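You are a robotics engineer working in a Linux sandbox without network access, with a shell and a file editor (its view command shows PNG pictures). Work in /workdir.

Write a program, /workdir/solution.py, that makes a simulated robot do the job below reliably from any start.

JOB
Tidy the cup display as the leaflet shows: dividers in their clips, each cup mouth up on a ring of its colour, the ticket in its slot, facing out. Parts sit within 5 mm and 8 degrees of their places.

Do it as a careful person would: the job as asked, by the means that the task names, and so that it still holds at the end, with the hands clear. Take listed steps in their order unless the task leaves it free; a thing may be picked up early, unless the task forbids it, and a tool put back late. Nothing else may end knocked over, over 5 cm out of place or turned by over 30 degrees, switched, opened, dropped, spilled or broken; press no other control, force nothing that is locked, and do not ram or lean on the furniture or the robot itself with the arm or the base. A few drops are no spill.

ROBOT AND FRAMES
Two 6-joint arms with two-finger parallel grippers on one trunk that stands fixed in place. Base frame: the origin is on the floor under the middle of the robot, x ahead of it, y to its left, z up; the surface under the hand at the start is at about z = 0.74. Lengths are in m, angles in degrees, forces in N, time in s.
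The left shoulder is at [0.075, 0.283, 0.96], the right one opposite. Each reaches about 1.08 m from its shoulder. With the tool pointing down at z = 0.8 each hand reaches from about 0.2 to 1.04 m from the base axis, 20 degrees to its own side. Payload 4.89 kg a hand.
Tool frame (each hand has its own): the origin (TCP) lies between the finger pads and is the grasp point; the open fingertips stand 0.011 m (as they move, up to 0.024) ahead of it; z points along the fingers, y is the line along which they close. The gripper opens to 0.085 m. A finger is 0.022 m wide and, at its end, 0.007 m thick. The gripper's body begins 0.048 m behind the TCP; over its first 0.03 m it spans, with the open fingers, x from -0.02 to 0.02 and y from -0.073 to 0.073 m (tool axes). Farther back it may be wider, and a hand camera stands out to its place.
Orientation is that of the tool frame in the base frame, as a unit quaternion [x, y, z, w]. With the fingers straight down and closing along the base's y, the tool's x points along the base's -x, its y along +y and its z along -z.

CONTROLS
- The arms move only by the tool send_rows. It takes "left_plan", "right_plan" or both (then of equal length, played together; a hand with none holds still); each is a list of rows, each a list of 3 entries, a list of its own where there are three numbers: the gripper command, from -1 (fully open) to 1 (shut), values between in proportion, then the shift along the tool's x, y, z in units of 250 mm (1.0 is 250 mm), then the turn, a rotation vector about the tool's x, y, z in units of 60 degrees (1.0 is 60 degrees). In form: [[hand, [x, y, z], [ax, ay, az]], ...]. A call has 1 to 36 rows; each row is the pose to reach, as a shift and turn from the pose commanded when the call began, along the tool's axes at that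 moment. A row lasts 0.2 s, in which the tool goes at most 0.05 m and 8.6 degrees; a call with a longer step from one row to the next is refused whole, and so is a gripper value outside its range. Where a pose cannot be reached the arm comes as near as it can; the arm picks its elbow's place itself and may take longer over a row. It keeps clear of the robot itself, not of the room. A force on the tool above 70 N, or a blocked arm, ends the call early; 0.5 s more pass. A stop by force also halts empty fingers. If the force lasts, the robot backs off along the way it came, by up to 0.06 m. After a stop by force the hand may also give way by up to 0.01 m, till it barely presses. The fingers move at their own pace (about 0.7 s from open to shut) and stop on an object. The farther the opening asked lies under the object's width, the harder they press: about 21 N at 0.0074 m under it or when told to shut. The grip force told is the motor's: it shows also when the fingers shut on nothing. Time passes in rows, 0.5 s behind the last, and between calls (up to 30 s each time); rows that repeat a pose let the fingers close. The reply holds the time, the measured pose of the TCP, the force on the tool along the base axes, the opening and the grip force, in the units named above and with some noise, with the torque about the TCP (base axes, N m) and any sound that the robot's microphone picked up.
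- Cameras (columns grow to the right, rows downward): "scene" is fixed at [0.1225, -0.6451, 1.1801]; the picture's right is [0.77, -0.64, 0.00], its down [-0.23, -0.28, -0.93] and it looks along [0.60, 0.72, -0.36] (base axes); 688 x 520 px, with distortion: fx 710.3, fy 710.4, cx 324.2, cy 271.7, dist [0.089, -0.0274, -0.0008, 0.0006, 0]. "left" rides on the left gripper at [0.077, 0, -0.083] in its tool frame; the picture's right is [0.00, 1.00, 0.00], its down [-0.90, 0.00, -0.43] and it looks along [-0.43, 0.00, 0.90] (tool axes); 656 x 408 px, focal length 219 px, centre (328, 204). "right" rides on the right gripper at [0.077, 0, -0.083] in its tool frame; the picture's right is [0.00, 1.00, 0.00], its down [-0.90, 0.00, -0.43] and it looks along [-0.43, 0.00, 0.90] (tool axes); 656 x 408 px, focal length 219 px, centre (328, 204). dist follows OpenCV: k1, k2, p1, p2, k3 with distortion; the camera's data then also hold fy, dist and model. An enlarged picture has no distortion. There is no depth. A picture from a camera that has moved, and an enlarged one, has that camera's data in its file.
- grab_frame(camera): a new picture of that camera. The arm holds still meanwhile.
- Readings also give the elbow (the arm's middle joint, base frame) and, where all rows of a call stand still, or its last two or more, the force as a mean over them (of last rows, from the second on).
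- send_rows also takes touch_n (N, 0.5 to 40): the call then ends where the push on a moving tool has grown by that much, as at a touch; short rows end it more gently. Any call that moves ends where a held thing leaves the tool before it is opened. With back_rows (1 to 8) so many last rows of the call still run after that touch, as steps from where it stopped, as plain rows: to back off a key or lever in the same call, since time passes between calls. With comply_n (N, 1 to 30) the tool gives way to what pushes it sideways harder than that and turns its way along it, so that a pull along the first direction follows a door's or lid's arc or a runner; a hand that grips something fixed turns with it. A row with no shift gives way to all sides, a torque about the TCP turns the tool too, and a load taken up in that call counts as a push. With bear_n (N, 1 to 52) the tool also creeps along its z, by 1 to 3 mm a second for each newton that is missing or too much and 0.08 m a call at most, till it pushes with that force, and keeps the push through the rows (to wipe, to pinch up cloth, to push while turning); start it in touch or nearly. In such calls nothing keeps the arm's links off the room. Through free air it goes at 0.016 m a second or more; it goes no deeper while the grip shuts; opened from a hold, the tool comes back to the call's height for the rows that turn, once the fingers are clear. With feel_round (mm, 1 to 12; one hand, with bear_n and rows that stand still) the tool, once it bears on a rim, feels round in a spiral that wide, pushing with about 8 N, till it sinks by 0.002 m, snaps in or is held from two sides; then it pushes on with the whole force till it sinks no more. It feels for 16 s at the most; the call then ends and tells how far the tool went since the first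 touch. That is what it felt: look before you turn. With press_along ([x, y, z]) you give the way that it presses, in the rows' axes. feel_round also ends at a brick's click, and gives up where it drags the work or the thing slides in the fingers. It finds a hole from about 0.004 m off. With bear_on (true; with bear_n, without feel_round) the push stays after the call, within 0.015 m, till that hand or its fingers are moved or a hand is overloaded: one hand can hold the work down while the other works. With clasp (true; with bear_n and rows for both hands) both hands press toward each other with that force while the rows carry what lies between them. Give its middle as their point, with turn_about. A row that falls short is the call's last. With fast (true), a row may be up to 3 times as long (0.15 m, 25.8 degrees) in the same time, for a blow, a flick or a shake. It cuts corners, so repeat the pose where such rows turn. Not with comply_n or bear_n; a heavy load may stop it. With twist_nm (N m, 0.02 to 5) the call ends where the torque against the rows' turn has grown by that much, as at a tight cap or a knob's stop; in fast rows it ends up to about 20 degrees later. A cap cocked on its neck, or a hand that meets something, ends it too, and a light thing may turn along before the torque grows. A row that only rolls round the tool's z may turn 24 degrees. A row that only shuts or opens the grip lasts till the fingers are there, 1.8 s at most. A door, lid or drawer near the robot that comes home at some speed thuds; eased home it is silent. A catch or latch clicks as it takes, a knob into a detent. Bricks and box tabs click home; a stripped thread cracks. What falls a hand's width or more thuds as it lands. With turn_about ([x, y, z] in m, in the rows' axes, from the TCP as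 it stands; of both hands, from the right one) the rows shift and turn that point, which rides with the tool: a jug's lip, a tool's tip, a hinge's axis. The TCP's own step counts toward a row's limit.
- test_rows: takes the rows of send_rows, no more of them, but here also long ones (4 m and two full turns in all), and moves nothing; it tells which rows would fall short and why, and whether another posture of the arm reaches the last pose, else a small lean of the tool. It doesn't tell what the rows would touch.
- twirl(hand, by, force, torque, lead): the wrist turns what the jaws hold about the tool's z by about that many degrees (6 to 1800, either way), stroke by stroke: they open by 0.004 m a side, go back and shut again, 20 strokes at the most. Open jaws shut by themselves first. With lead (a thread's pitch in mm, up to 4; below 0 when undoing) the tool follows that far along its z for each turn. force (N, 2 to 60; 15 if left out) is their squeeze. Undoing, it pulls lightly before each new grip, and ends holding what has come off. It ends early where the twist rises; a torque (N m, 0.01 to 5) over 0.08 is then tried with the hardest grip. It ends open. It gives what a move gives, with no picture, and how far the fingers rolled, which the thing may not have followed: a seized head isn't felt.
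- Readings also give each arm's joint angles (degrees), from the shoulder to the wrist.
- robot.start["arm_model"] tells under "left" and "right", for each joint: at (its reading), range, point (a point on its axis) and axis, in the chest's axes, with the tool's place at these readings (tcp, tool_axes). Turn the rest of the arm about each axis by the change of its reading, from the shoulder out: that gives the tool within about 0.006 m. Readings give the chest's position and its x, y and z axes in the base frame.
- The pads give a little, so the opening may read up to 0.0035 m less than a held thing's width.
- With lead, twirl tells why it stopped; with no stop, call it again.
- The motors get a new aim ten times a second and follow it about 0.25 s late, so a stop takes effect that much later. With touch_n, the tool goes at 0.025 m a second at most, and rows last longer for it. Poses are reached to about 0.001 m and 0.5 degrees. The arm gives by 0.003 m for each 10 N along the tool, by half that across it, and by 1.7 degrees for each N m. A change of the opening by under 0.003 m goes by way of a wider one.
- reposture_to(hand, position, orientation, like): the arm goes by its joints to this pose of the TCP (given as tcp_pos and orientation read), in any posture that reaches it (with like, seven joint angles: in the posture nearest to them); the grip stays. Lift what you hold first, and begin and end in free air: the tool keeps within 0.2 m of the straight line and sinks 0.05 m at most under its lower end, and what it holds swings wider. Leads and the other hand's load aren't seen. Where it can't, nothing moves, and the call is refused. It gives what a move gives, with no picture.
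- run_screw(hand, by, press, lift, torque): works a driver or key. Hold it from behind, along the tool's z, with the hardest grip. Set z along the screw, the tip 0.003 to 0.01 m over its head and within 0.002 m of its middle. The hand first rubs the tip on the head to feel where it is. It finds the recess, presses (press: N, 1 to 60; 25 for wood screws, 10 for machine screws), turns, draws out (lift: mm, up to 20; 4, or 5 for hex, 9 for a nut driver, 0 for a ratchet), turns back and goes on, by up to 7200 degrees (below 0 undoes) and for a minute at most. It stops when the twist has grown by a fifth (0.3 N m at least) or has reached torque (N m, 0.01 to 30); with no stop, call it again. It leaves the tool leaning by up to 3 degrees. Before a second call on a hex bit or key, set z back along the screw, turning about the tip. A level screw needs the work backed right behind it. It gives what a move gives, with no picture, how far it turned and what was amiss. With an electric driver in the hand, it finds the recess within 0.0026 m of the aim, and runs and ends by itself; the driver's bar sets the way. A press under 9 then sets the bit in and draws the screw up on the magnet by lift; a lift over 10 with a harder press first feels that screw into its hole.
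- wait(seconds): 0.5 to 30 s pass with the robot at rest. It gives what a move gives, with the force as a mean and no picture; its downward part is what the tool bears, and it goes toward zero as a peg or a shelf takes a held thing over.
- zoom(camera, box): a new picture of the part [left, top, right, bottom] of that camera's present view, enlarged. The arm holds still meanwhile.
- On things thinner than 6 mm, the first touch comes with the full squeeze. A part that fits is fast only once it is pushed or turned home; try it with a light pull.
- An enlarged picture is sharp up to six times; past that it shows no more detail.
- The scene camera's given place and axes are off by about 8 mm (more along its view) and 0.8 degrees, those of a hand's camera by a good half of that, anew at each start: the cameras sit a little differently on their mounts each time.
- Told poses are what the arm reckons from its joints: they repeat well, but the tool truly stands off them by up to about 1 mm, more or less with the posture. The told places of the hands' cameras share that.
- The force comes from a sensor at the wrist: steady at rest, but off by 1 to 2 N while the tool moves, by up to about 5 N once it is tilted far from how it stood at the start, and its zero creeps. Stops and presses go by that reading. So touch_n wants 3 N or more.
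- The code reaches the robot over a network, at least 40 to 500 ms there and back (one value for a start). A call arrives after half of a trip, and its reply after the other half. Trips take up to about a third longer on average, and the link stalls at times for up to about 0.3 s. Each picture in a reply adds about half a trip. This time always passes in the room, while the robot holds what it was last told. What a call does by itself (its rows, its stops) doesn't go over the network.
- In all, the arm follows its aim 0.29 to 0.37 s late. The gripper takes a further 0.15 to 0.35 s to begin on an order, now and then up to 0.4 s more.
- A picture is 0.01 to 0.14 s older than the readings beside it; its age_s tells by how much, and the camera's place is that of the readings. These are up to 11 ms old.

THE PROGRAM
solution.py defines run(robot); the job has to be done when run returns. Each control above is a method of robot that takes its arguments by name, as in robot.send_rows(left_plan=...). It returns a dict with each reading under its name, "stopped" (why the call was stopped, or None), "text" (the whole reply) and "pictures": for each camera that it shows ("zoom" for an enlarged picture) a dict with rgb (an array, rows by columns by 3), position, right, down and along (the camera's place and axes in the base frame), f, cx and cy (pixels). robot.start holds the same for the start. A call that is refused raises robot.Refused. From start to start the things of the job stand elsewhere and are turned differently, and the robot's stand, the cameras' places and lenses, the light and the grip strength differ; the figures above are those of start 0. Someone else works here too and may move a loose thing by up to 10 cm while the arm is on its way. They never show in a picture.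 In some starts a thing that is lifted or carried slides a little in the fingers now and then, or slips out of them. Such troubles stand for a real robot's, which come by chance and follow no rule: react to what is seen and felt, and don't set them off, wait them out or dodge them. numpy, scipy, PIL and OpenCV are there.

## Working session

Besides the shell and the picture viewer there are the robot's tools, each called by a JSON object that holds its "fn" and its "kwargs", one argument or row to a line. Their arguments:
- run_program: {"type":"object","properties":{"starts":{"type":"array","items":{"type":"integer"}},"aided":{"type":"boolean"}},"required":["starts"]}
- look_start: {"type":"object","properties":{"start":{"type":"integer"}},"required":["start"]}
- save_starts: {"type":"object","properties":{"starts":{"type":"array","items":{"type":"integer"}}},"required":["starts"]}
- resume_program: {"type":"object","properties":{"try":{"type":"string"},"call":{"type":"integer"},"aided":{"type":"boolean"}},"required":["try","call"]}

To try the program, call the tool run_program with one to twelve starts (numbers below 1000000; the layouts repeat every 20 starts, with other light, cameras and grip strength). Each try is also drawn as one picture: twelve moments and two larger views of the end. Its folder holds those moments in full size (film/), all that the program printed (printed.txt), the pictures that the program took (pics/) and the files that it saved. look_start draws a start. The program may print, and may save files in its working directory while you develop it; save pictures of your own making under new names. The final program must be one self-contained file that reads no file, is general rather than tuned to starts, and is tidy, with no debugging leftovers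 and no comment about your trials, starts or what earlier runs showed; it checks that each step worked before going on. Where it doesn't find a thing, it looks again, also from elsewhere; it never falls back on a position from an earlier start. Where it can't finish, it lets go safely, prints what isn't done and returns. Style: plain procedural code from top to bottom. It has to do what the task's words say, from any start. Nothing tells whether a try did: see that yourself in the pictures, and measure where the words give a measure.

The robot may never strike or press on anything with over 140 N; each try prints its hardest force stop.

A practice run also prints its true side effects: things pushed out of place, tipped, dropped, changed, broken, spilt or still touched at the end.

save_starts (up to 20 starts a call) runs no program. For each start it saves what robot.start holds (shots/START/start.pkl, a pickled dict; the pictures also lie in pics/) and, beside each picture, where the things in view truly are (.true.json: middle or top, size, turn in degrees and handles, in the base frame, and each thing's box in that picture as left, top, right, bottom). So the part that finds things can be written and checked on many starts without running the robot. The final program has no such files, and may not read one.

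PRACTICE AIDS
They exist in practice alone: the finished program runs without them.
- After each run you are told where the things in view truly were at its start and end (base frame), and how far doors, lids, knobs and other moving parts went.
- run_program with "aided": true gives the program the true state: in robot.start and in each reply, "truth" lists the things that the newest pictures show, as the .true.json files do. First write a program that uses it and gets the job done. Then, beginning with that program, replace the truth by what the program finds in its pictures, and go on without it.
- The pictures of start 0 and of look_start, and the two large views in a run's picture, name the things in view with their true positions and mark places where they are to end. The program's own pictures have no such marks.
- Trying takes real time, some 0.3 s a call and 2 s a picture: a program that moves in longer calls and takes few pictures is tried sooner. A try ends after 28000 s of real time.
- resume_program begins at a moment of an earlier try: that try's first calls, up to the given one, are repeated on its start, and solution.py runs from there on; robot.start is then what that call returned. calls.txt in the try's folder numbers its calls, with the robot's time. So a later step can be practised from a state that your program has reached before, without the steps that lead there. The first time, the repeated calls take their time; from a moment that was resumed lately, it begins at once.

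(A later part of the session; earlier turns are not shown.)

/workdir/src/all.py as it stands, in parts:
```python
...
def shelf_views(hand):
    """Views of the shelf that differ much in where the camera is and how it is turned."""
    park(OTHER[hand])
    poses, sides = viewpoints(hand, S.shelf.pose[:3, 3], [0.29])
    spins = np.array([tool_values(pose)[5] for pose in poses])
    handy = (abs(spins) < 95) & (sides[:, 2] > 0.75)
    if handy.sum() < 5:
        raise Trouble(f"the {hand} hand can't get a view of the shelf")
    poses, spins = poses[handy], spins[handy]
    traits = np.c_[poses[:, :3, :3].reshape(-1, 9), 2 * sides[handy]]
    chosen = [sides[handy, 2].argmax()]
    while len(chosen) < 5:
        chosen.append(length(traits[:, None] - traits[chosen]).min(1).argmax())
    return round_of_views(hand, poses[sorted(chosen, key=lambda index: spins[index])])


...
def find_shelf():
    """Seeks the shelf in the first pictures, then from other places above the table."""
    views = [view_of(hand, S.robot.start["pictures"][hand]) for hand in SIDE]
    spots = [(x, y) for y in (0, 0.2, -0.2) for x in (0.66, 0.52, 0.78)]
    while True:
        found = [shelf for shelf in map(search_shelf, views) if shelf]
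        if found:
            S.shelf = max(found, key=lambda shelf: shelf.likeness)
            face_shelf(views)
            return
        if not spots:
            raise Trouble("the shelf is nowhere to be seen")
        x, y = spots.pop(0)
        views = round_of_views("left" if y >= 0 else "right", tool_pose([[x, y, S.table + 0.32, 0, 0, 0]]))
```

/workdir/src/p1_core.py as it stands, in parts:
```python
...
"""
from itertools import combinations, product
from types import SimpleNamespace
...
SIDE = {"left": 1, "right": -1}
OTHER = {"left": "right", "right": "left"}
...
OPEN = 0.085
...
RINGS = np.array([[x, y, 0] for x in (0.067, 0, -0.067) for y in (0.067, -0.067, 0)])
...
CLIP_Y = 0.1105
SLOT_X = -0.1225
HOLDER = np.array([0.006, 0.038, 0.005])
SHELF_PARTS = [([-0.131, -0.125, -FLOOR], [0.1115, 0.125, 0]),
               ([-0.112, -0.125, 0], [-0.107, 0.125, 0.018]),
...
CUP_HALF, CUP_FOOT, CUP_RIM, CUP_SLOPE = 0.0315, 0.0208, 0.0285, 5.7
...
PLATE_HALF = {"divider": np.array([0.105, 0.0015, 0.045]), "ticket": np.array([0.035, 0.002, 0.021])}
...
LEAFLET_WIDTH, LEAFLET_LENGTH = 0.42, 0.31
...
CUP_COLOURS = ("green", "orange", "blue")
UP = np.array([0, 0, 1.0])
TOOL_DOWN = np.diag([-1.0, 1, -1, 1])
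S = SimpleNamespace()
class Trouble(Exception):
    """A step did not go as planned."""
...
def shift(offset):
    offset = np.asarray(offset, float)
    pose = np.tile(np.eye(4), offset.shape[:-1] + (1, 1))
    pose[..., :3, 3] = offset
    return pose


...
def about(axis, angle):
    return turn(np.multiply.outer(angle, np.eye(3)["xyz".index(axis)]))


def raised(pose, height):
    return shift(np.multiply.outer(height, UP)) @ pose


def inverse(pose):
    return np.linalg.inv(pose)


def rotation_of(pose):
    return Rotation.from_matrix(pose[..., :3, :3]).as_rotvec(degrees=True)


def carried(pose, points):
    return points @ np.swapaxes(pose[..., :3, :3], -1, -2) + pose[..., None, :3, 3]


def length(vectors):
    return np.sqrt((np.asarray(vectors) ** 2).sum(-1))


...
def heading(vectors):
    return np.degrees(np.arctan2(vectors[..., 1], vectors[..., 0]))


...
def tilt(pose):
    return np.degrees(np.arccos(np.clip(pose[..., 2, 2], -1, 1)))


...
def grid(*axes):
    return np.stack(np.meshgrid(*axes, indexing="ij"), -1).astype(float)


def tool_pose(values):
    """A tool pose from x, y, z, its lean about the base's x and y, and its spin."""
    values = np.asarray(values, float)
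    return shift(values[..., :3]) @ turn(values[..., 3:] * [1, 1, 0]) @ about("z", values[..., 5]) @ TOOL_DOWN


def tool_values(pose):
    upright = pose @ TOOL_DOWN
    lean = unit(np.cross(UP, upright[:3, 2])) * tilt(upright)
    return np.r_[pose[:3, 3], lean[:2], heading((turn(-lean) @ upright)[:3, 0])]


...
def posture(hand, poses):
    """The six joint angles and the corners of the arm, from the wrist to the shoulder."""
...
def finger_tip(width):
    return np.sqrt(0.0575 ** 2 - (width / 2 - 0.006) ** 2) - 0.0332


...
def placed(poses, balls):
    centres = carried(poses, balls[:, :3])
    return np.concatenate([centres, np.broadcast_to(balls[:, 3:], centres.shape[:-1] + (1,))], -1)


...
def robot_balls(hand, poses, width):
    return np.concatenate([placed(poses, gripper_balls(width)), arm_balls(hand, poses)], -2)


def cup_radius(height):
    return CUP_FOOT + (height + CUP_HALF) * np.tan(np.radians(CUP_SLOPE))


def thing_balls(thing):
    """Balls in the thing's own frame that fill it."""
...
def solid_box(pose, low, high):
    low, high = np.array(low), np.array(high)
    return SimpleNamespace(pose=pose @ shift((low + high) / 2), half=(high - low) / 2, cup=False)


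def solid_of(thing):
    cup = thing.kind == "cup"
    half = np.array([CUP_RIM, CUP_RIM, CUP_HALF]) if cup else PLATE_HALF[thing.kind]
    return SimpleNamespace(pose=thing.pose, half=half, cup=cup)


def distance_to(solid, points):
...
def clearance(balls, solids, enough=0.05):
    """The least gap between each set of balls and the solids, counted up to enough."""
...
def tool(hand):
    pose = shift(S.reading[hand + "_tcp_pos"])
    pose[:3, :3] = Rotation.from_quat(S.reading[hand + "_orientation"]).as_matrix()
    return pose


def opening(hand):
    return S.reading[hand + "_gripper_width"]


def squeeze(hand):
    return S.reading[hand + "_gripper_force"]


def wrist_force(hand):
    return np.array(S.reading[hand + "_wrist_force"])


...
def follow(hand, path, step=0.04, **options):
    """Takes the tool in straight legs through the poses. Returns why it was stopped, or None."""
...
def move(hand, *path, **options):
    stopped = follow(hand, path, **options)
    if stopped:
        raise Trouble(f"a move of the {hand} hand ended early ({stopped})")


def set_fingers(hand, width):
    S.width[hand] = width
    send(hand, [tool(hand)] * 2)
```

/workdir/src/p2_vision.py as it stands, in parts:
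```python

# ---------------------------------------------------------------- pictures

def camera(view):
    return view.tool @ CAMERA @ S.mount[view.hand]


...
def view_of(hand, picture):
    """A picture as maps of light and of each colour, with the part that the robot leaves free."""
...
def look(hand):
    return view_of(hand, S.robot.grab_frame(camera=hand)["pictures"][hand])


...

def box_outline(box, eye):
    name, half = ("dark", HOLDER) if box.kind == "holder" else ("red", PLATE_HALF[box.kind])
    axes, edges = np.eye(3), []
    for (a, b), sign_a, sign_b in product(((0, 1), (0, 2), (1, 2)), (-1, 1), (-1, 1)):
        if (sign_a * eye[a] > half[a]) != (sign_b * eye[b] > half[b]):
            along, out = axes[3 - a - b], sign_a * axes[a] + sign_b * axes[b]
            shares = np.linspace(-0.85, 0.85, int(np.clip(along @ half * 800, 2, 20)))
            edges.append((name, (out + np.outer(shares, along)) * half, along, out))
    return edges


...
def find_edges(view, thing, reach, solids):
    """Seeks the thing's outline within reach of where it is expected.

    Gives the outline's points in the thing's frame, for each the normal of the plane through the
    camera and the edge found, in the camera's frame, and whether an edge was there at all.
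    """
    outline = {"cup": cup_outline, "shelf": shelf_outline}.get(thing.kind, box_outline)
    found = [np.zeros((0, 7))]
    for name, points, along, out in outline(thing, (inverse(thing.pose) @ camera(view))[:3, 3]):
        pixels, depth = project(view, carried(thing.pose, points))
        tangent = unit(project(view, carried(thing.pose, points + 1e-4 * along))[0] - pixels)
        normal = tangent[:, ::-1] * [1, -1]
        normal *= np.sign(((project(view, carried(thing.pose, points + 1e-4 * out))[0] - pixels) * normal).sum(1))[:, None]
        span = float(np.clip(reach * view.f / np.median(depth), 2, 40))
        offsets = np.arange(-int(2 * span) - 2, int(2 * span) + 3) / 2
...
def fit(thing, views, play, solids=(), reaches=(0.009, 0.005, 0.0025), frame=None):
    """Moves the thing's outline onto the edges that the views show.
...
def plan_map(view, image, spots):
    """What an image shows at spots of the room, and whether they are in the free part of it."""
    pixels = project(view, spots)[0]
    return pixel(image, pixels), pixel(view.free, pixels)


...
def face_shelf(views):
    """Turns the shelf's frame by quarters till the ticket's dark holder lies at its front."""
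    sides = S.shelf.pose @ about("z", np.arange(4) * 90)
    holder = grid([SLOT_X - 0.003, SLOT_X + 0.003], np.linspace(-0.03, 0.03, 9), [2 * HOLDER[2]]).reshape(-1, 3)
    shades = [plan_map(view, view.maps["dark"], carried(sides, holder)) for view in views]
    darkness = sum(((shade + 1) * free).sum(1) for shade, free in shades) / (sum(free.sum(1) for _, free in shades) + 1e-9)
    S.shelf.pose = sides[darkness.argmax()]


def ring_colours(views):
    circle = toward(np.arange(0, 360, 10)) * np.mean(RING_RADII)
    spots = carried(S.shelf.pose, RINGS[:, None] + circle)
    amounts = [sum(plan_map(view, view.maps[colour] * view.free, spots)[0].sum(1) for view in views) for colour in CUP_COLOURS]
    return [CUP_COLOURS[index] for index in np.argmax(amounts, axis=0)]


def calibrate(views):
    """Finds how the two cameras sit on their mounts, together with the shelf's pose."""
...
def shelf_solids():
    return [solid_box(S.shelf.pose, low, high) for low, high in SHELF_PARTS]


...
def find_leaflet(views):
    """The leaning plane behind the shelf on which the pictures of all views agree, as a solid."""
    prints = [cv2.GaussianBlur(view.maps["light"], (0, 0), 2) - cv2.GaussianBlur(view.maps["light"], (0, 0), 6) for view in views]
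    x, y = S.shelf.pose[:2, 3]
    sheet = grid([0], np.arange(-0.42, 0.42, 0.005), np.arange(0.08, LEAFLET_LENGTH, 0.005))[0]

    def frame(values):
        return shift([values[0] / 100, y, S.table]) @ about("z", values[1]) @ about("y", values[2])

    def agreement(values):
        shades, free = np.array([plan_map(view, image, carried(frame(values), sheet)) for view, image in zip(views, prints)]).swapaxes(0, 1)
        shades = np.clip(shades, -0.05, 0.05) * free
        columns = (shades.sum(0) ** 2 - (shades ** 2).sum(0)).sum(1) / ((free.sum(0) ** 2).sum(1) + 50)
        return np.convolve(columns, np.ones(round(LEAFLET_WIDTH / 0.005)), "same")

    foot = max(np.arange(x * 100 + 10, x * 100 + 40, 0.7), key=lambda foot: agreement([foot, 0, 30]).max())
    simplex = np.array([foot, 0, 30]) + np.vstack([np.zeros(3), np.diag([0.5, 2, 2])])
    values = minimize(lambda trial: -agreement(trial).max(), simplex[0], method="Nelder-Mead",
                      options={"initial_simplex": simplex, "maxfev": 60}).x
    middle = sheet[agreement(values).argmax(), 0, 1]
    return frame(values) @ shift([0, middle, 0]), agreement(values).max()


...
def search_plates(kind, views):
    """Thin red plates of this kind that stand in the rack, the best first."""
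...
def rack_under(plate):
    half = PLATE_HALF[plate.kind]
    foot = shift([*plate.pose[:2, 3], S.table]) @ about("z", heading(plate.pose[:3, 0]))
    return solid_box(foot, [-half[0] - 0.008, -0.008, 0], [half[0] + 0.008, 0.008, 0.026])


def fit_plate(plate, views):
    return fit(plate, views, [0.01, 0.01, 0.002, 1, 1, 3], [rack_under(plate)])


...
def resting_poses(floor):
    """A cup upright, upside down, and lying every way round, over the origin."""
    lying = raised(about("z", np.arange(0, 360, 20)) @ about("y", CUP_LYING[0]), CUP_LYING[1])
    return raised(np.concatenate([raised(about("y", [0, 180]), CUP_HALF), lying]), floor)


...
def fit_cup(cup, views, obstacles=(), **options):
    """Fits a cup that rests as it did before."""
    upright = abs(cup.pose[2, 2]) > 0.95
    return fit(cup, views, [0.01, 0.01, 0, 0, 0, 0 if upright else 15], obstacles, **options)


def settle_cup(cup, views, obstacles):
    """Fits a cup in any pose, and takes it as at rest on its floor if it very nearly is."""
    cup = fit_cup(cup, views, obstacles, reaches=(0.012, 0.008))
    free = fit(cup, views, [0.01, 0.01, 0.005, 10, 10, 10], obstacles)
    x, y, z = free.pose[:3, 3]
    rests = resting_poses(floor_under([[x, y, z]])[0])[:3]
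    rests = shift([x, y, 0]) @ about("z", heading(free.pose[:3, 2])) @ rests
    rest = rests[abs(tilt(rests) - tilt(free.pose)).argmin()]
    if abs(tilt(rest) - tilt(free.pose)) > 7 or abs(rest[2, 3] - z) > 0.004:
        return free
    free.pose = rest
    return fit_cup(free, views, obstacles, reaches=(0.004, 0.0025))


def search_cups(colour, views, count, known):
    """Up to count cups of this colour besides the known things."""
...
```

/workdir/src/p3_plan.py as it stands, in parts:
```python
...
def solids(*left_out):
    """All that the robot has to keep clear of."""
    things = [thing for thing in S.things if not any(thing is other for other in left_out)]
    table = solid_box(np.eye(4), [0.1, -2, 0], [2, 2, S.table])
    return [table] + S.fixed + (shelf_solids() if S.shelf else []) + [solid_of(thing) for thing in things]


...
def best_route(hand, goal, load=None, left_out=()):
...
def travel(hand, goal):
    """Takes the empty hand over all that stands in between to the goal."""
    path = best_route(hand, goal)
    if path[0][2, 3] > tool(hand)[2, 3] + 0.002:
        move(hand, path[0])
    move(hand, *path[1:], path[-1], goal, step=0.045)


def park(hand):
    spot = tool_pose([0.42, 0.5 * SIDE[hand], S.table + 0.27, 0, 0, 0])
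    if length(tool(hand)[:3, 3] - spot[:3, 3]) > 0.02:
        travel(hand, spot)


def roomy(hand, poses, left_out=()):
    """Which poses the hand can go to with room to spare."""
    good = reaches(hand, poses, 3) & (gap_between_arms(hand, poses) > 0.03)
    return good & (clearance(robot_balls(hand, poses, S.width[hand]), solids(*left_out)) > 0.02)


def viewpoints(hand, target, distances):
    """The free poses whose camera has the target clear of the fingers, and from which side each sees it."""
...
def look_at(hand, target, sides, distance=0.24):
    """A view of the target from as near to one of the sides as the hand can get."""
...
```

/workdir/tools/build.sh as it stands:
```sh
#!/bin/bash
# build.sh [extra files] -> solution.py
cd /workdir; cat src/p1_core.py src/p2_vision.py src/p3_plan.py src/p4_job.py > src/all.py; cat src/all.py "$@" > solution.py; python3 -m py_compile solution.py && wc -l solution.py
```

View /workdir/view/a.png

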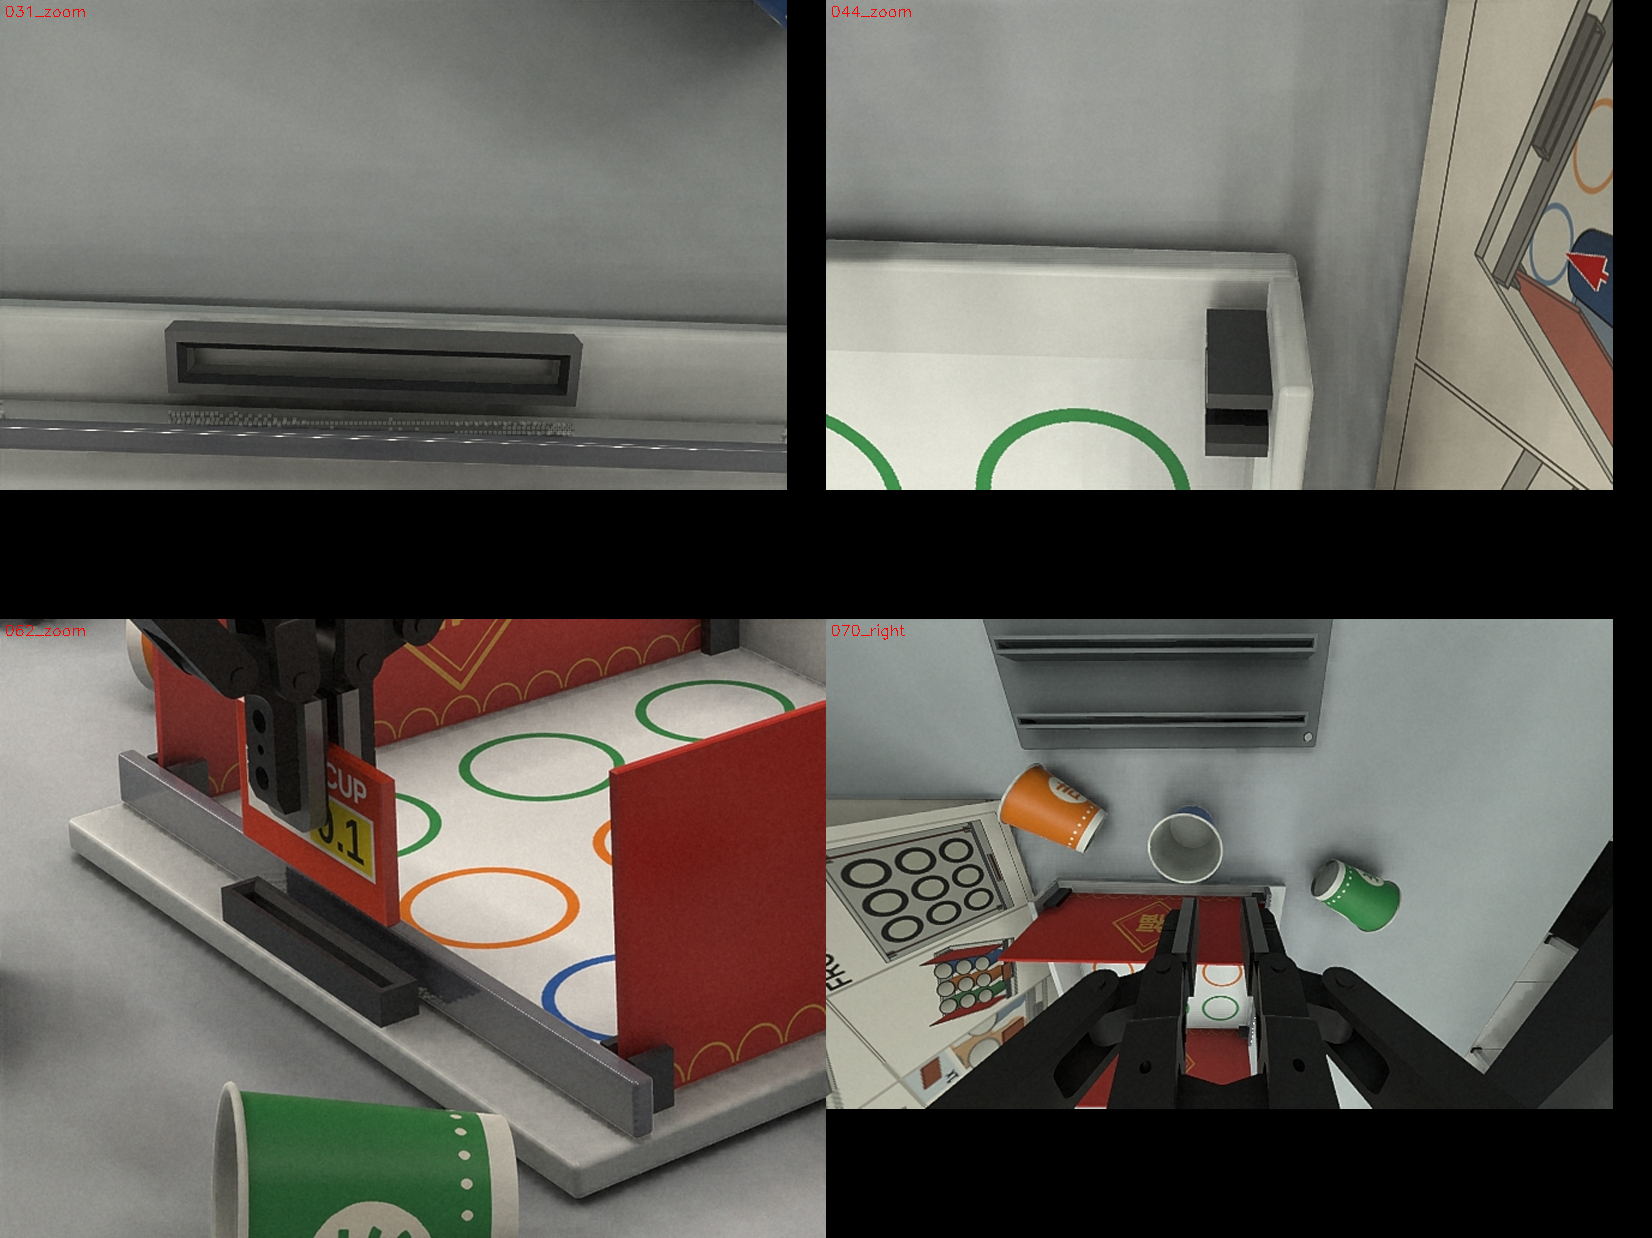

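```bash
cd /workdir; python3 - <<'E'
s=open('src/p2_vision.py').read()
s=s.replace('''def box_outline(box, eye):
    name, half = ("dark", HOLDER) if box.kind == "holder" else ("red", PLATE_HALF[box.kind])
    axes, edges = np.eye(3), []
''','''def plate_outline(plate, eye):
    half, axes, edges = PLATE_HALF[plate.kind], np.eye(3), []
''').replace("box_outline)","plate_outline)").replace("edges.append((name, (out + np.outer(shares","edges.append((\"red\", (out + np.outer(shares").replace("[2 * HOLDER[2]]","[SLOT_DEPTH]")
s=s.replace("[0.01, 0.01, 0.002, 1, 1, 3], [rack_under(plate)])","[0.01, 0.01, 0.0001, 0.5, 0.1, 3], [rack_under(plate)])")
s=s.replace('''    if abs(tilt(rest) - tilt(free.pose)) > 7 or abs(rest[2, 3] - z) > 0.004:
        return free
''','''    if abs(tilt(rest) - tilt(free.pose)) > 7 or abs(rest[2, 3] - z) > 0.004:
        free.pose = shift([x, y, z]) @ about("z", heading(free.pose[:3, 2])) @ about("y", tilt(free.pose))
        return free
''')
open('src/p2_vision.py','w').write(s)
s=open('src/p1_core.py').read()
s=s.replace("SLOT_X = -0.1225\nHOLDER = np.array([0.006, 0.038, 0.005])\n","SLOT_X, SLOT_DEPTH = -0.122, 0.010\n").replace("import combinations, product","import product")
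open('src/p1_core.py','w').write(s)
E
cat >> src/p3_plan.py <<'E'


# ---------------------------------------------------------------- choosing grasps

def cup_grips(leans):
    """Ways to hold a cup between the fingers, with the tool leaning so far from the cup's mouth."""
    grips = []
    for lean in leans:
        if abs(lean) <= 35:
            holds = [(0.03, depth, CUP_HALF, abs(lean) * 0.02 + cost) for depth, cost in ((0.02, 0), (0.014, 0.8))]
        else:
            holds = [(0.002, 0.0105, 0.002 + min(0.011 / np.sin(np.radians(abs(lean))), 0.016), abs(abs(lean) - 60) * 0.03)]
        for height, depth, widest, cost in holds:
            width = 2 * cup_radius(widest)
            pose = shift(height * UP) @ TOOL_DOWN @ about("y", lean) @ shift((depth - finger_tip(width)) * UP)
            grips.append(SimpleNamespace(pose=pose, cost=cost, open=0.064 if abs(lean) <= 35 else 0.067, shut=width - 0.0065))
    return grips


def plate_grips(kind):
    height, width = {"divider": (0.035, 0.022), "ticket": (0.027, 0.014)}[kind]
    leans = {"divider": (0, -10, 10, -20, 20, -28, 28), "ticket": (0, -10, 10, -20, 20)}[kind]
    return [SimpleNamespace(pose=shift(height * UP) @ TOOL_DOWN @ about("y", lean), cost=abs(lean) * 0.08, open=width, shut=0.0)
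            for lean in leans]


def ease(hand, poses, width, obstacles):
    """How good each pose is to come down to and go up from; -inf where that can't be done."""
    scores = np.full(len(poses), -np.inf)
    good = np.flatnonzero(reaches(hand, poses) & reaches(hand, raised(poses, 0.07)))
    balls = robot_balls(hand, raised(poses[good, None], np.array([0, 0.015, 0.035, 0.06])), width)
    gaps = clearance(balls, obstacles[1:], 0.012).min(1)
    above = (balls[..., 2] - balls[..., 3]).min((1, 2)) > S.table + 0.004
    strain = sum(~reaches(hand, raised(poses[good], 0.07), spare) for spare in (5, 12))
    scores[good] = np.where(above & (gaps > 0.0015), 2.5 * np.log(np.maximum(gaps, 1e-4) / 0.012) - 0.6 * strain, -np.inf)
    return scores


def roll_of(hand, poses):
    return posture(hand, poses)[0][..., 5]


def best_transfer(thing, grips, goals, costs=0, hands=tuple(SIDE)):
    """The best hand, grip and goal to take the thing to one of the goal poses. None if there is none."""
    obstacles = solids(thing)
    spins = np.arange(0, 360, 10) if thing.kind == "cup" and abs(thing.pose[2, 2]) > 0.95 else np.array([0, 180])
    best = None
    for hand, grip in product(hands, grips):
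        holds = about("z", spins) @ grip.pose
        picks = ease(hand, thing.pose @ holds, grip.open, obstacles)
        if picks.max() == -np.inf or (best and picks.max() - grip.cost < best.score):
            continue
        if thing.kind == "ticket":
            puts = np.array([ease(hand, goals @ hold, grip.open, obstacles) for hold in holds])
            rolls = roll_of(hand, goals @ holds[:, None])
        else:
            puts, rolls = ease(hand, goals @ grip.pose, grip.open, obstacles), roll_of(hand, goals @ grip.pose)
        turns = abs(roll_of(hand, thing.pose @ holds)[:, None] - rolls)
        scores = picks[:, None] + puts - costs - grip.cost - 0.006 * turns - 0.002 * abs(rolls)
        pick, put = np.unravel_index(scores.argmax(), scores.shape)
        if scores.max() > (best.score if best else -np.inf):
            best = SimpleNamespace(score=scores.max(), thing=thing, hand=hand, grip=grip, hold=holds[pick], goal=goals[put])
    return best


def spun(poses, step):
    """The poses turned every way about the vertical through each."""
    poses = np.reshape(poses, (-1, 1, 4, 4))
    spots = shift(poses[..., :3, 3])
    return (spots @ about("z", np.arange(0, 360, step)) @ inverse(spots) @ poses).reshape(-1, 4, 4)


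def free_spots(cup, hands, goal):
    """Spots on the table with room all round that the hands reach, and what each costs in way."""
    spots = grid(np.arange(*S.area[0], 0.025), np.arange(*S.area[1], 0.025), [S.table + CUP_HALF]).reshape(-1, 3)
    room = np.min([distance_to(solid, spots) for solid in solids(cup)[1:]], axis=0)
    way = length(spots - cup.pose[:3, 3]) + 0.6 * length(spots - goal[:3, 3])
    costs = 6 * way + 40 * np.maximum(0.1 - room, 0)
    handy = np.any([reaches(hand, raised(shift(spots) @ TOOL_DOWN, 0.1), 10) for hand in hands], axis=0)
    costs[(room < 0.055) | ~handy] = np.inf
    chosen = []
    for index in np.argsort(costs):
        if costs[index] < np.inf and len(chosen) < 10 and (length(spots[chosen] - spots[index]) > 0.07).all():
            chosen.append(index)
    return shift(spots[chosen] * [1, 1, 0]), costs[chosen]


def plan_cup(cup, goal):
    """The next move of a cup: onto its ring, else upright onto a free spot, else lying onto one."""
    top = cup_grips([0, -10, 10, -20, 20, -30, 30])
    upright = cup.pose[2, 2] > 0.95
    plan = best_transfer(cup, top, spun(goal, 10)) if upright else None
    if plan:
        plan.final = True
        return plan
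    hands = [hand for hand in SIDE if any(ease(hand, spun(goal, 10) @ grip.pose, grip.open, solids(cup)).max() > -np.inf for grip in top)]
    spots, costs = free_spots(cup, hands or SIDE, goal)
    if not len(spots):
        return None
    standing, _, lying = resting_poses(S.table)[:3]
    leans = [side * lean for lean in (60, 53, 67, 46, 74, 82, 90, 100, 112, 124, 136) for side in (1, -1)]
    side = cup_grips([lean for lean in leans if abs(abs(lean) - tilt(cup.pose)) < 70])
    for penalty, grips, rest in ((4, top if upright else side, standing), (12, [] if upright else side, lying)):
        if tilt(cup.pose) < 50:
            grips = grips + top * (not upright)
        plan = best_transfer(cup, grips, spun(spots @ rest, 30), np.repeat(costs, 12) + penalty)
        if plan:
            plan.final = False
            return plan
    return None
E
cat > src/p4_job.py <<'E'


# ---------------------------------------------------------------- taking stock

def name_of(thing):
    return f"{thing.colour} cup" if thing.kind == "cup" else thing.kind


def things_like(model):
    return [thing for thing in S.things if name_of(thing) == name_of(model)]


def hiding(thing):
    """What may stand between a camera and the thing."""
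    return shelf_solids() + S.racks + [solid_of(other) for other in S.things if other is not thing]


def round_of_views(hand, poses):
    park(OTHER[hand])
    views = []
    for pose in poses[roomy(hand, poses)]:
        travel(hand, pose)
        views.append(look(hand))
    return views


def shelf_views(hand):
    """Views of the shelf that differ much in where the camera is and how it is turned."""
    park(OTHER[hand])
    poses, sides = viewpoints(hand, S.shelf.pose[:3, 3], [0.29])
    spins = np.array([tool_values(pose)[5] for pose in poses])
    handy = (abs(spins) < 95) & (sides[:, 2] > 0.75)
    if handy.sum() < 5:
        raise Trouble(f"the {hand} hand can't get a view of the shelf")
    poses, spins = poses[handy], spins[handy]
    traits = np.c_[poses[:, :3, :3].reshape(-1, 9), 2 * sides[handy]]
    chosen = [sides[handy, 2].argmax()]
    while len(chosen) < 5:
        chosen.append(length(traits[:, None] - traits[chosen]).min(1).argmax())
    return round_of_views(hand, poses[sorted(chosen, key=lambda index: spins[index])])


def table_views(hand, again=False):
    """Views of the hand's side of the table; again takes them from other places."""
    x, y = S.shelf.pose[:2, 3]
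    spots = [(-0.22, 0.1, 0.22, 0), (-0.2, 0.3, 0.22, 0), (0, 0.36, 0.22, 0), (0, 0.1, 0.22, 0), (0.18, 0.3, 0.33, 0)]
    if again:
        spots = [(-0.3, 0.02, 0.25, 0), (-0.1, 0.03, 0.2, 0), (0.03, 0.2, 0.2, 60), (-0.15, 0.45, 0.28, 60), (0.1, 0.45, 0.33, 0)]
    values = [[np.clip(x + ahead, 0.36, 0.83), y + aside * SIDE[hand], S.table + up, 0, 0, spin * SIDE[hand]]
              for ahead, aside, up, spin in spots]
    return round_of_views(hand, tool_pose(values))


def find_shelf():
    """Seeks the shelf in the first pictures, then from other places above the table."""
    views = [view_of(hand, S.robot.start["pictures"][hand]) for hand in SIDE]
    spots = [(x, y) for y in (0, 0.2, -0.2) for x in (0.66, 0.52, 0.78)]
    while True:
        found = [shelf for shelf in map(search_shelf, views) if shelf]
        if found:
            S.shelf = max(found, key=lambda shelf: shelf.likeness)
            face_shelf(views)
            return
        if not spots:
            raise Trouble("the shelf is nowhere to be seen")
        x, y = spots.pop(0)
        views = round_of_views("left" if y >= 0 else "right", tool_pose([[x, y, S.table + 0.32, 0, 0, 0]]))


def follow_shelf(views):
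    """Keeps the shelf's pose up to date by the rings that show. False if they are not where they were."""
    covers = shelf_solids() + [solid_of(thing) for thing in S.things]
    shelf = fit(S.shelf, views, [0.01, 0.01, 0, 0, 0, 2], covers, reaches=(0.004, 0.002))
    if shelf.expected < 60:
        return True
    change = length(carried(shelf.pose, RINGS) - carried(S.shelf.pose, RINGS)).max()
    if shelf.seen > 0.6 and change > 0.002:
        S.shelf = shelf
    return shelf.seen > 0.45


def refit(thing, views):
    """The thing as the views show it near where it was, or None."""
    if thing.kind == "cup":
        found = settle_cup(thing, views, hiding(thing))
    else:
        found = fit(thing, views, [0.005, 0.005, 0.001, 2, 0.5, 2], hiding(thing), reaches=(0.006, 0.004, 0.0025))
    return found if found.seen > 0.5 else None


def take_stock(views):
    """Brings the list of things up to date. Returns whether all of them were found."""
    if not follow_shelf(views):
        found = [shelf for shelf in map(search_shelf, views) if shelf]
        if found:
            S.shelf = fit(max(found, key=lambda shelf: shelf.likeness), views, [0.01, 0.01, 0, 0, 0, 3])
            face_shelf(views)
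    refits = [(thing, refit(thing, views)) for thing in S.things]
    S.things = [thing for thing, found in refits if found]
    for thing, found in refits:
        if found:
            thing.pose = found.pose
    for kind, count, share in (("divider", 2, 0.7), ("ticket", 1, 0.3)):
        known = [thing for thing in S.things if thing.kind == kind]
        for plate in search_plates(kind, views) if len(known) < count else []:
            apart = all(length(plate.pose[:2, 3] - thing.pose[:2, 3]) > 0.02 for thing in S.things)
            if len(known) < count and plate.seen > share and apart:
                known.append(plate)
                S.things.append(plate)
                S.racks.append(rack_under(plate))
    for colour in CUP_COLOURS:
        wanted = S.ring_colours.count(colour) - sum(name_of(thing) == colour + " cup" for thing in S.things)
        if wanted > 0:
            S.things += search_cups(colour, views, wanted, S.things)
    return len(S.things) == len(RINGS) + 3


def look_round(views=()):
    """Takes stock, and where something is missing looks again from elsewhere."""
    views = list(views) or [view for hand in SIDE for view in table_views(hand)]
    if not take_stock(views):
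        take_stock(views + [view for hand in SIDE for view in table_views(hand, again=True)])


def leaning_wall(foot, left, right):
    return solid_box(foot, [-0.002, right, 0], [0.3, left, LEAFLET_LENGTH])


def get_to_know():
    """Finds the shelf, the leaflet and the parts, and marks off all that lies beyond them."""
    S.fixed = [solid_box(np.eye(4), [0.2, -2, 0], [2, 2, S.table + 0.11])]
    find_shelf()
    S.fixed.append(leaning_wall(shift([S.shelf.pose[0, 3] + 0.13, 0, S.table]) @ about("y", 20), 2, -2))
    close, wide = [], []
    for hand in SIDE:
        close += shelf_views(hand)
        wide += table_views(hand)
    if calibrate(close) > 0.8:
        raise Trouble("the pictures of the shelf don't agree")
    face_shelf(close)
    S.ring_colours = ring_colours(close)
    leaflet = find_leaflet(close + wide)
    look_round(close + wide)
    spots = np.array([thing.pose[:3, 3] for thing in S.things] + list(carried(S.shelf.pose, 2 * RINGS)))
    low, high = spots.min(0) - 0.07, spots.max(0) + 0.07
    S.area = [(low[0], leaflet[0, 3]), (low[1] + 0.15, high[1] - 0.05)]
    y = leaflet[1, 3]
    S.fixed = [leaning_wall(leaflet, LEAFLET_WIDTH / 2 + 0.008, -LEAFLET_WIDTH / 2 - 0.008),
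               leaning_wall(leaflet, 2, high[1] + 0.04 - y), leaning_wall(leaflet, low[1] - y, -2),
               solid_box(np.eye(4), [0.4, high[1] + 0.04, 0], [2, 2, S.table + 0.13]),
               solid_box(np.eye(4), [0.4, -2, 0], [2, low[1], S.table + 0.13])]


# ---------------------------------------------------------------- where things belong

def places():
    """The places on the shelf in the leaflet's order, step by step."""
    rise = PLATE_HALF["divider"][2]
    clips = [SimpleNamespace(kind="divider", spot=shift([0, y, rise])) for y in (CLIP_Y, -CLIP_Y)]
    rings = [SimpleNamespace(kind="cup", colour=colour, spot=shift(ring + CUP_HALF * UP)) for ring, colour in zip(RINGS, S.ring_colours)]
    slot = SimpleNamespace(kind="ticket", spot=shift([SLOT_X, 0, PLATE_HALF["ticket"][2]]) @ about("z", 90))
    return [clips, rings[:3], rings[3:6], rings[6:], [slot]]


def sits(thing, place):
    """Whether the thing is at the place, with room for what the cameras can't tell."""
    if name_of(thing) != name_of(place):
        return False
    off = inverse(S.shelf.pose @ place.spot) @ thing.pose
    facing = {"cup": 1, "divider": abs(off[1, 1]), "ticket": off[1, 1]}[thing.kind]
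    return length(off[:3, 3]) < 0.0035 and tilt(off) < 6.5 and facing > np.cos(np.radians(6.5))


def open_places():
    """For each step, the places that are still to be filled."""
    return [[place for place in step if not any(sits(thing, place) for thing in S.things)] for step in places()]


def spare_things(place):
    """The things that could fill the place; one that is nearly there already goes before all others."""
    spare = [thing for thing in things_like(place) if not any(sits(thing, other) for step in places() for other in step)]
    goal = (S.shelf.pose @ place.spot)[:3, 3]
    return [thing for thing in spare if length(thing.pose[:3, 3] - goal) < 0.03] or spare


# ---------------------------------------------------------------- picking and placing

def check_scene(view, *left_out):
    """Raises Trouble if something that should show in the view is not there."""
    for thing in S.things:
        if all(thing is not other for other in left_out) and thing.kind == "cup":
            found = fit(thing, [view], np.zeros(6), hiding(thing), reaches=(0.003,))
            near = length(thing.pose[:3, 3] - camera(view)[:3, 3]) < 0.3
            if near and found.expected > 25 and found.seen < 0.2:
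                raise Trouble(f"a {name_of(thing)} is not where it was")


def take(plan):
    """Goes to the thing, looks at it once more, grips it and lifts it a little."""
    thing, hand = plan.thing, plan.hand
    park(OTHER[hand])
    S.width[hand] = plan.grip.open
    travel(hand, raised(thing.pose @ plan.hold, 0.06))
    view = look(hand)
    if thing.kind == "cup":
        found = fit_cup(thing, [view], hiding(thing))
    else:
        found = fit(thing, [view], [0, 0.004, 0, 0, 0, 1], hiding(thing), reaches=(0.005, 0.0025), frame=thing.pose)
    if found.seen < 0.5 or length(found.pose[:3, 3] - thing.pose[:3, 3]) > 0.005:
        raise Trouble(f"the {name_of(thing)} is not where it was")
    check_scene(view, thing)
    thing.pose = found.pose
    pick = thing.pose @ plan.hold
    move(hand, raised(pick, 0.05))
    move(hand, pick, touch_n=6)
    set_fingers(hand, plan.grip.shut)
    if not gripping(plan):
        raise Trouble(f"the fingers found no {name_of(thing)}")
    plan.hold = inverse(thing.pose) @ tool(hand)
    S.holding = plan
    move(hand, raised(tool(hand), 0.02), step=0.01)


def gripping(plan):
    if plan.thing.kind == "cup":
        return squeeze(plan.hand) > 1.2
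    return opening(plan.hand) > 0.0008


def see_held(plan, helper_view=None):
    """Finds how the thing lies in the fingers by now. Returns the hand's view."""
    thing, hand = plan.thing, plan.hand
    view = look(hand)
    thing.pose = tool(hand) @ inverse(plan.hold)
    if thing.kind == "cup":
        found = fit(thing, [view], [0.004, 0.0005, 0.004, 2, 10, 0], reaches=(0.012, 0.008, 0.005, 0.003), frame=tool(hand))
    elif helper_view:
        found = fit(thing, [view, helper_view], [0.004, 0.001, 0.004, 0.3, 4, 0.3], hiding(thing),
                    reaches=(0.014, 0.008, 0.004, 0.002), frame=tool(hand))
    else:
        found = fit(thing, [view], np.zeros(6), reaches=(0.003,))
    if found.seen < 0.25:
        raise Trouble(f"the {name_of(thing)} is no longer seen in the fingers")
    thing.pose = found.pose
    plan.hold = inverse(thing.pose) @ tool(hand)
    return view


def put_pose(plan):
    """The tool pose that brings the thing to its goal as it now lies in the fingers."""
    thing, hand = plan.thing, plan.hand
    if thing.kind != "cup":
        return plan.goal @ plan.hold
    goals = spun(plan.goal, 5)
    if plan.goal[2, 2] < 0.95:
        goals = np.concatenate([goals, goals @ about("z", 180)])
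    poses = goals @ plan.hold
    scores = ease(hand, poses, plan.grip.open, solids(thing))
    scores -= 0.04 * length(rotation_of(inverse(plan.put) @ poses))
    if scores.max() == -np.inf:
        raise Trouble(f"the {name_of(thing)} can't be set down as it lies in the fingers")
    return poses[scores.argmax()]


def carry(plan):
    """Brings what is held to just above its goal."""
    hand = plan.hand
    plan.put = put_pose(plan)
    load = placed(inverse(plan.hold), thing_balls(plan.thing))
    path = best_route(hand, raised(plan.put, 0.018), load, [plan.thing])
    move(hand, path[0], step=0.025)
    move(hand, *path[1:], path[-1], step=0.03)


def let_go(plan):
    """Opens the fingers, draws the hand up and looks at what it left."""
    thing, hand = plan.thing, plan.hand
    thing.pose = tool(hand) @ inverse(plan.hold)
    S.holding = None
    set_fingers(hand, plan.grip.open)
    move(hand, raised(tool(hand), 0.06), step=0.015)
    return look(hand)


def move_cup(plan):
    cup, hand = plan.thing, plan.hand
    plan.put = plan.goal @ plan.grip.pose
    take(plan)
    see_held(plan)
    carry(plan)
    for _ in range(4):
        view = see_held(plan)
        if plan.final and not follow_shelf([view]):
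            raise Trouble("the shelf is not where it was")
        check_scene(view, cup)
        plan.put = put_pose(plan)
        height = tool(hand)[2, 3] - plan.put[2, 3]
        off = inverse(raised(plan.put, height)) @ tool(hand)
        if length(off[:3, 3]) > 0.012 or length(rotation_of(off)) > 12:
            carry(plan)
            continue
        move(hand, raised(plan.put, max(height, 0.006)))
        move(hand, raised(plan.put, 0.006), step=0.015)
        if height < 0.025:
            break
    follow(hand, [raised(plan.put, -0.0003)], touch_n=6)
    view = let_go(plan)
    cup.pose = plan.goal
    found = fit_cup(cup, [view], hiding(cup))
    if found.seen < 0.5:
        raise Trouble(f"the {name_of(cup)} did not stay as it was set down")
    cup.pose = found.pose


def face_views(hand, plate):
    """Views of both faces of a plate."""
    park(OTHER[hand])
    return [look_at(hand, plate.pose[:3, 3], [0.6 * side * plate.pose[:3, 1] + 0.8 * UP], 0.22) for side in (1, -1)]


def read_ticket(ticket):
    """Looks at both faces and turns the ticket's frame so that its y points out of the printed one."""
    hand = "left" if ticket.pose[1, 3] > 0 else "right"
    views = face_views(hand, ticket)
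    found = refit(ticket, views)
    if not found:
        raise Trouble("the ticket is not where it was")
    face = grid(np.linspace(-0.027, 0.027, 28), [0], np.linspace(-0.006, 0.016, 12)).reshape(-1, 3)
    plain = [plan_map(view, view.shows["red"], carried(found.pose, face + [0, 0.002 * side, 0]))[0].mean() for view, side in zip(views, (1, -1))]
    if abs(plain[0] - plain[1]) < 0.1:
        raise Trouble("the ticket's print can't be made out")
    ticket.pose = found.pose @ about("z", 0 if plain[0] < plain[1] else 180)


def move_plate(plan):
    """Carries a divider or the ticket over its place and lowers it in while the other hand watches."""
    plate, hand, helper = plan.thing, plan.hand, OTHER[plan.hand]
    take(plan)
    flip = max((0, 180), key=lambda angle: np.trace(inverse(about("z", angle) @ plan.grip.pose) @ plan.hold))
    if plate.kind == "divider":
        plan.goal = plan.goal @ about("z", flip)
    see_held(plan)
    carry(plan)
    see_held(plan)
    sides = [0.75 * side * plate.pose[:3, 1] + 0.66 * UP for side in ((1,) if plate.kind == "ticket" else (1, -1))]
    side_view = look_at(helper, plate.pose[:3, 3], sides)
    lip, inside = {"divider": (0.04, 0.01), "ticket": (SLOT_DEPTH, 0.005)}[plate.kind]
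    aside = 0.0
    for along in (0, 0, 0.0012, -0.0012, 0.0024, -0.0024, 0.0036, -0.0036):
        for _ in range(3):
            view = see_held(plan, side_view)
            if not follow_shelf([view, side_view]):
                raise Trouble("the shelf is not where it was")
            put = plan.goal @ shift([along, aside, 0]) @ plan.hold
            off = inverse(raised(put, lip + 0.006)) @ tool(hand)
            move(hand, raised(put, max(tool(hand)[2, 3] - put[2, 3], lip + 0.006)), raised(put, lip + 0.006), step=0.015)
            side_view = look(helper)
            if length(off[:3, 3]) < 0.003:
                break
        calm = wrist_force(hand)
        follow(hand, [raised(put, -0.003)], touch_n=7)
        push = (wrist_force(hand) - calm) @ plan.goal[:3, 1]
        print("   insert", along, aside, "left", round(tool(hand)[2, 3] - put[2, 3], 4), wrist_force(hand) - calm)
        if tool(hand)[2, 3] - put[2, 3] < inside:
            break
        aside += np.clip(push * 0.0002, -0.0008, 0.0008)
        move(hand, raised(put, lip + 0.006), step=0.015)
        side_view = look(helper)
    else:
        raise Trouble(f"the {plate.kind} does not go in")
    view = let_go(plan)
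    found = refit(plate, [view, look(helper)])
    if not found:
        raise Trouble(f"the {plate.kind} did not stay in")
    plate.pose = found.pose


def fill_one(step):
    """Makes the next move toward filling one of the step's places."""
    for place in step:
        goal, spare = S.shelf.pose @ place.spot, spare_things(place)
        if place.kind == "cup":
            plans = [plan_cup(cup, goal) for cup in [cup for cup in spare if cup.pose[2, 2] > 0.95]]
            plans = plans if any(plans) else [plan_cup(cup, goal) for cup in spare]
        else:
            for ticket in spare if place.kind == "ticket" else []:
                read_ticket(ticket)
            goals = goal @ about("z", [0] if place.kind == "ticket" else [0, 180])
            plans = [best_transfer(plate, plate_grips(place.kind), goals) for plate in spare]
        if any(plans):
            plan = max(filter(None, plans), key=lambda plan: plan.score)
            return move_cup(plan) if place.kind == "cup" else move_plate(plan)
    raise Trouble(f"no way was found to bring a {name_of(step[0])} to its place")


def get_clear():
    """Sets down what is still held and lifts both hands."""
    plan = S.holding
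    if plan and gripping(plan):
        follow(plan.hand, [raised(tool(plan.hand), -0.15)], touch_n=5)
    S.holding = None
    for hand in SIDE:
        if tool(hand)[2, 3] < S.table + 0.2:
            set_fingers(hand, min(OPEN, opening(hand) + 0.014))
            follow(hand, [raised(tool(hand), S.table + 0.2 - tool(hand)[2, 3])], step=0.02)


def inspect_shelf():
    """Looks the finished shelf over."""
    hand = "left" if S.shelf.pose[1, 3] > 0 else "right"
    park(OTHER[hand])
    sides = [UP] + [S.shelf.pose[:3, :3] @ side for side in ([-0.6, 0.3, 0.8], [-0.6, -0.3, 0.8])]
    views = [look_at(hand, S.shelf.pose[:3, 3] + 0.04 * UP, [side]) for side in sides]
    if not take_stock(views):
        look_round()


def tidy():
    get_to_know()
    troubles = 0
    for _ in range(60):
        try:
            if not any(open_places()):
                inspect_shelf()
            steps = [step for step in open_places() if step]
            if not steps:
                return
            fill_one(steps[0])
        except Trouble as trouble:
            troubles += 1
            if troubles > 12:
                raise
            print(f"Looking round again: {trouble}.")
            get_clear()
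            look_round()


def begin(robot):
    S.robot, S.reading = robot, robot.start
    S.width = {hand: OPEN for hand in SIDE}
    S.mount = {hand: np.eye(4) for hand in SIDE}
    S.white, S.table, S.shelf, S.ring_colours, S.holding = {}, 0.74, None, [], None
    S.things, S.fixed, S.racks = [], [], []


def run(robot):
    begin(robot)
    try:
        tidy()
    except (Trouble, robot.Refused) as trouble:
        print(f"Giving up: {trouble}.")
        get_clear()
    for hand in SIDE:
        park(hand)
    left = [name_of(place) for step in open_places() for place in step]
    print("Not done: " + ", ".join(left) if left else "The display is tidy.")
E
python3 - <<'E'
s=open('/workdir/src/p3_plan.py').read()
s=s.replace("return [table] + S.fixed + (","return [table] + S.fixed + S.racks + (")
open('/workdir/src/p3_plan.py','w').write(s)
s=open('/workdir/src/p2_vision.py').read()
s=s.replace("return frame(values) @ shift([0, middle, 0]), agreement(values).max()","return frame(values) @ shift([0, middle, 0])").replace("agree, as a solid.","agree, as a frame at its foot.")
open('/workdir/src/p2_vision.py','w').write(s)
E
tools/build.sh
cat > dev/t_plan.py <<'E'
from off import *
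# plans the whole job on the true layouts, moving the things in the mind only
def layout(s):
    d=pickle.load(open(f'/workdir/shots/{s}/start.pkl','rb'));begin(SimpleNamespace(start=d))
    T=list({(t['name'],tuple(t['centre'])):t for c in('scene','left','right') for t in json.load(open(f'/workdir/shots/{s}/pics/000_{c}.true.json'))['things']}.values())
    S.ring_colours=['green','blue','orange']*3;lf=None
    for t in T:
        n,c=t['name'],np.array(t['centre'])
        if n=='cup display shelf':S.shelf=SimpleNamespace(pose=shift([*c[:2],0.752])@about('z',t['yaw']+90)@shift([0.0087,0,0]))
        if 'paper cup' in n:S.things.append(SimpleNamespace(kind='cup',colour=n.split()[0],pose=shift(c)@about('z',t['yaw']-90)@about('y',t['tilt'])))
        if n in('shelf divider','cup price ticket'):
            S.things.append(SimpleNamespace(kind=n.split()[-1],pose=shift(c)));S.racks.append(rack_under(S.things[-1]))
        if n=='cup display leaflet':lf=c
    dv=max([t.pose[:3,3] for t in S.things if t.kind=='divider'],key=lambda p:p[1])
    if lf is None:lf=dv+[0.255,0.25,0]
    leaflet=shift([lf[0]-0.1,lf[1],0.74])@about('y',30.4)
    spots = np.array([thing.pose[:3, 3] for thing in S.things] + list(carried(S.shelf.pose, 2 * RINGS)))
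    low, high = spots.min(0) - 0.07, spots.max(0) + 0.07
    S.area = [(low[0], leaflet[0, 3]), (low[1] + 0.15, high[1] - 0.05)];y=leaflet[1,3]
    S.fixed = [leaning_wall(leaflet, LEAFLET_WIDTH / 2 + 0.008, -LEAFLET_WIDTH / 2 - 0.008),
               leaning_wall(leaflet, 2, high[1] + 0.04 - y), leaning_wall(leaflet, low[1] - y, -2),
               solid_box(np.eye(4), [0.4, high[1] + 0.04, 0], [2, 2, S.table + 0.13]),
               solid_box(np.eye(4), [0.4, -2, 0], [2, low[1], S.table + 0.13])]
out=[]
def fake(plan):
    t=plan.thing;pick=t.pose@plan.hold
    put=plan.goal@(plan.hold if t.kind=='ticket' else plan.grip.pose)
    g=[clearance(robot_balls(plan.hand,p,plan.grip.open),solids(t)[1:])*1000 for p in(pick,put)]
    k='^' if getattr(plan,'final',1) else('u' if plan.goal[2,2]>.9 else 'LIE')
    out.append(f"{name_of(t)[0]}{plan.hand[0].upper()}{k}{tilt(plan.grip.pose@TOOL_DOWN):.0f}({g[0]:.0f},{g[1]:.0f})")
    t.pose=plan.goal
A.move_cup=A.move_plate=fake;A.read_ticket=lambda t:None
if __name__=='__main__':
  for s in map(int,sys.argv[1:]):
    layout(s);out.clear();t0=time.time()
    try:
        for i in range(30):
            st=[x for x in open_places() if x]
            if not st:break
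            fill_one(st[0])
    except Trouble as e:out.append(str(e))
    print(s,len(S.things),' '.join(out),f'{time.time()-t0:.0f}s',flush=True)
E
cd dev; (OMP_NUM_THREADS=1 python3 t_plan.py 0 4 7 > /tmp/o1 2>&1 & OMP_NUM_THREADS=1 python3 t_plan.py 18 19 13 > /tmp/o2 2>&1; wait); cat /tmp/o1 /tmp/o2
```

```text
1386 solution.py
0 12 dR^0(11,39) dR^0(30,32) gL^0(17,10) bL^20(24,12) oR^0(50,11) gLu60(37,20) gR^10(50,5) bRu60(45,49) bL^10(50,5) oRu60(21,44) oR^0(50,7) gLu60(27,14) gR^10(50,6) bLu53(29,25) bL^10(50,6) oLLIE74(14,50) oRu53(25,50) oL^0(50,7) tR^0(4,3) 4s
4 12 dR^0(11,50) dR^0(30,50) gL^20(45,12) bR^0(23,10) oL^0(50,11) gLu53(9,25) gL^10(50,5) bLLIE67(21,17) bLLIE67(17,17) bLLIE67(17,17) bLLIE67(17,17) bLLIE67(17,17) bLLIE67(17,17) bLLIE67(17,17) bLLIE67(17,17) bLLIE67(17,17) bLLIE67(17,17) bLLIE67(17,17) bLLIE67(17,17) bLLIE67(17,17) bLLIE67(17,17) bLLIE67(17,17) bLLIE67(17,17) bLLIE67(17,17) bLLIE67(17,17) bLLIE67(17,17) bLLIE67(17,17) bLLIE67(17,17) bLLIE67(17,17) bLLIE67(17,17) 14s
7 12 dR^0(11,50) dR^0(23,50) gL^0(37,10) bL^0(19,10) oL^0(50,11) gLu67(12,13) gR^10(50,5) bLu60(21,42) bL^10(50,5) oLu46(21,36) oL^0(50,7) gLu60(30,22) gL^10(50,6) bLu53(5,26) bL^10(50,6) oRLIE60(12,36) oRu53(16,11) oR^0(35,7) tL^0(4,3) 3s
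18 12 dR^10(10,50) dR^0(30,50) gR^20(14,12) bL^20(16,12) oL^0(43,11) gRu60(50,21) gR^10(50,5) bLu60(43,36) bR^10(50,5) oLLIE74(19,14) oLLIE74(14,14) oLLIE74(14,14) oLLIE74(14,14) oLLIE74(14,14) oLLIE74(14,14) oLLIE74(14,14) oLLIE74(14,14) oLLIE74(14,14) oLLIE74(14,14) oLLIE74(14,14) oLLIE74(14,14) oLLIE74(14,14) oLLIE74(14,14) oLLIE74(14,14) oLLIE74(14,14) oLLIE74(14,14) oLLIE74(14,14) oLLIE74(14,14) oLLIE74(14,14) oLLIE74(14,14) 13s
19 12 dR^0(11,49) dR^0(30,50) gL^0(24,10) bR^0(21,10) oL^0(41,11) gRu60(12,20) gR^10(50,5) bLu60(46,22) bL^10(50,5) oLu46(12,30) oL^0(43,7) gLu60(32,23) gR^10(50,6) bLu53(22,20) bL^10(50,6) oRLIE67(24,24) oRu53(8,18) oL^0(50,7) tR^0(4,3) 4s
13 12 dR^0(11,50) dR^0(31,50) gL^0(42,10) bR^20(31,12) oL^0(50,11) gRu60(30,16) gR^10(50,5) bLu60(50,25) bR^10(50,5) oRu53(9,12) oR^0(26,7) gLu60(24,24) gL^10(50,6) bLLIE67(18,26) bLu53(2,30) bL^10(50,6) oLu53(8,31) oL^0(50,7) tR^0(4,3) 3s
```

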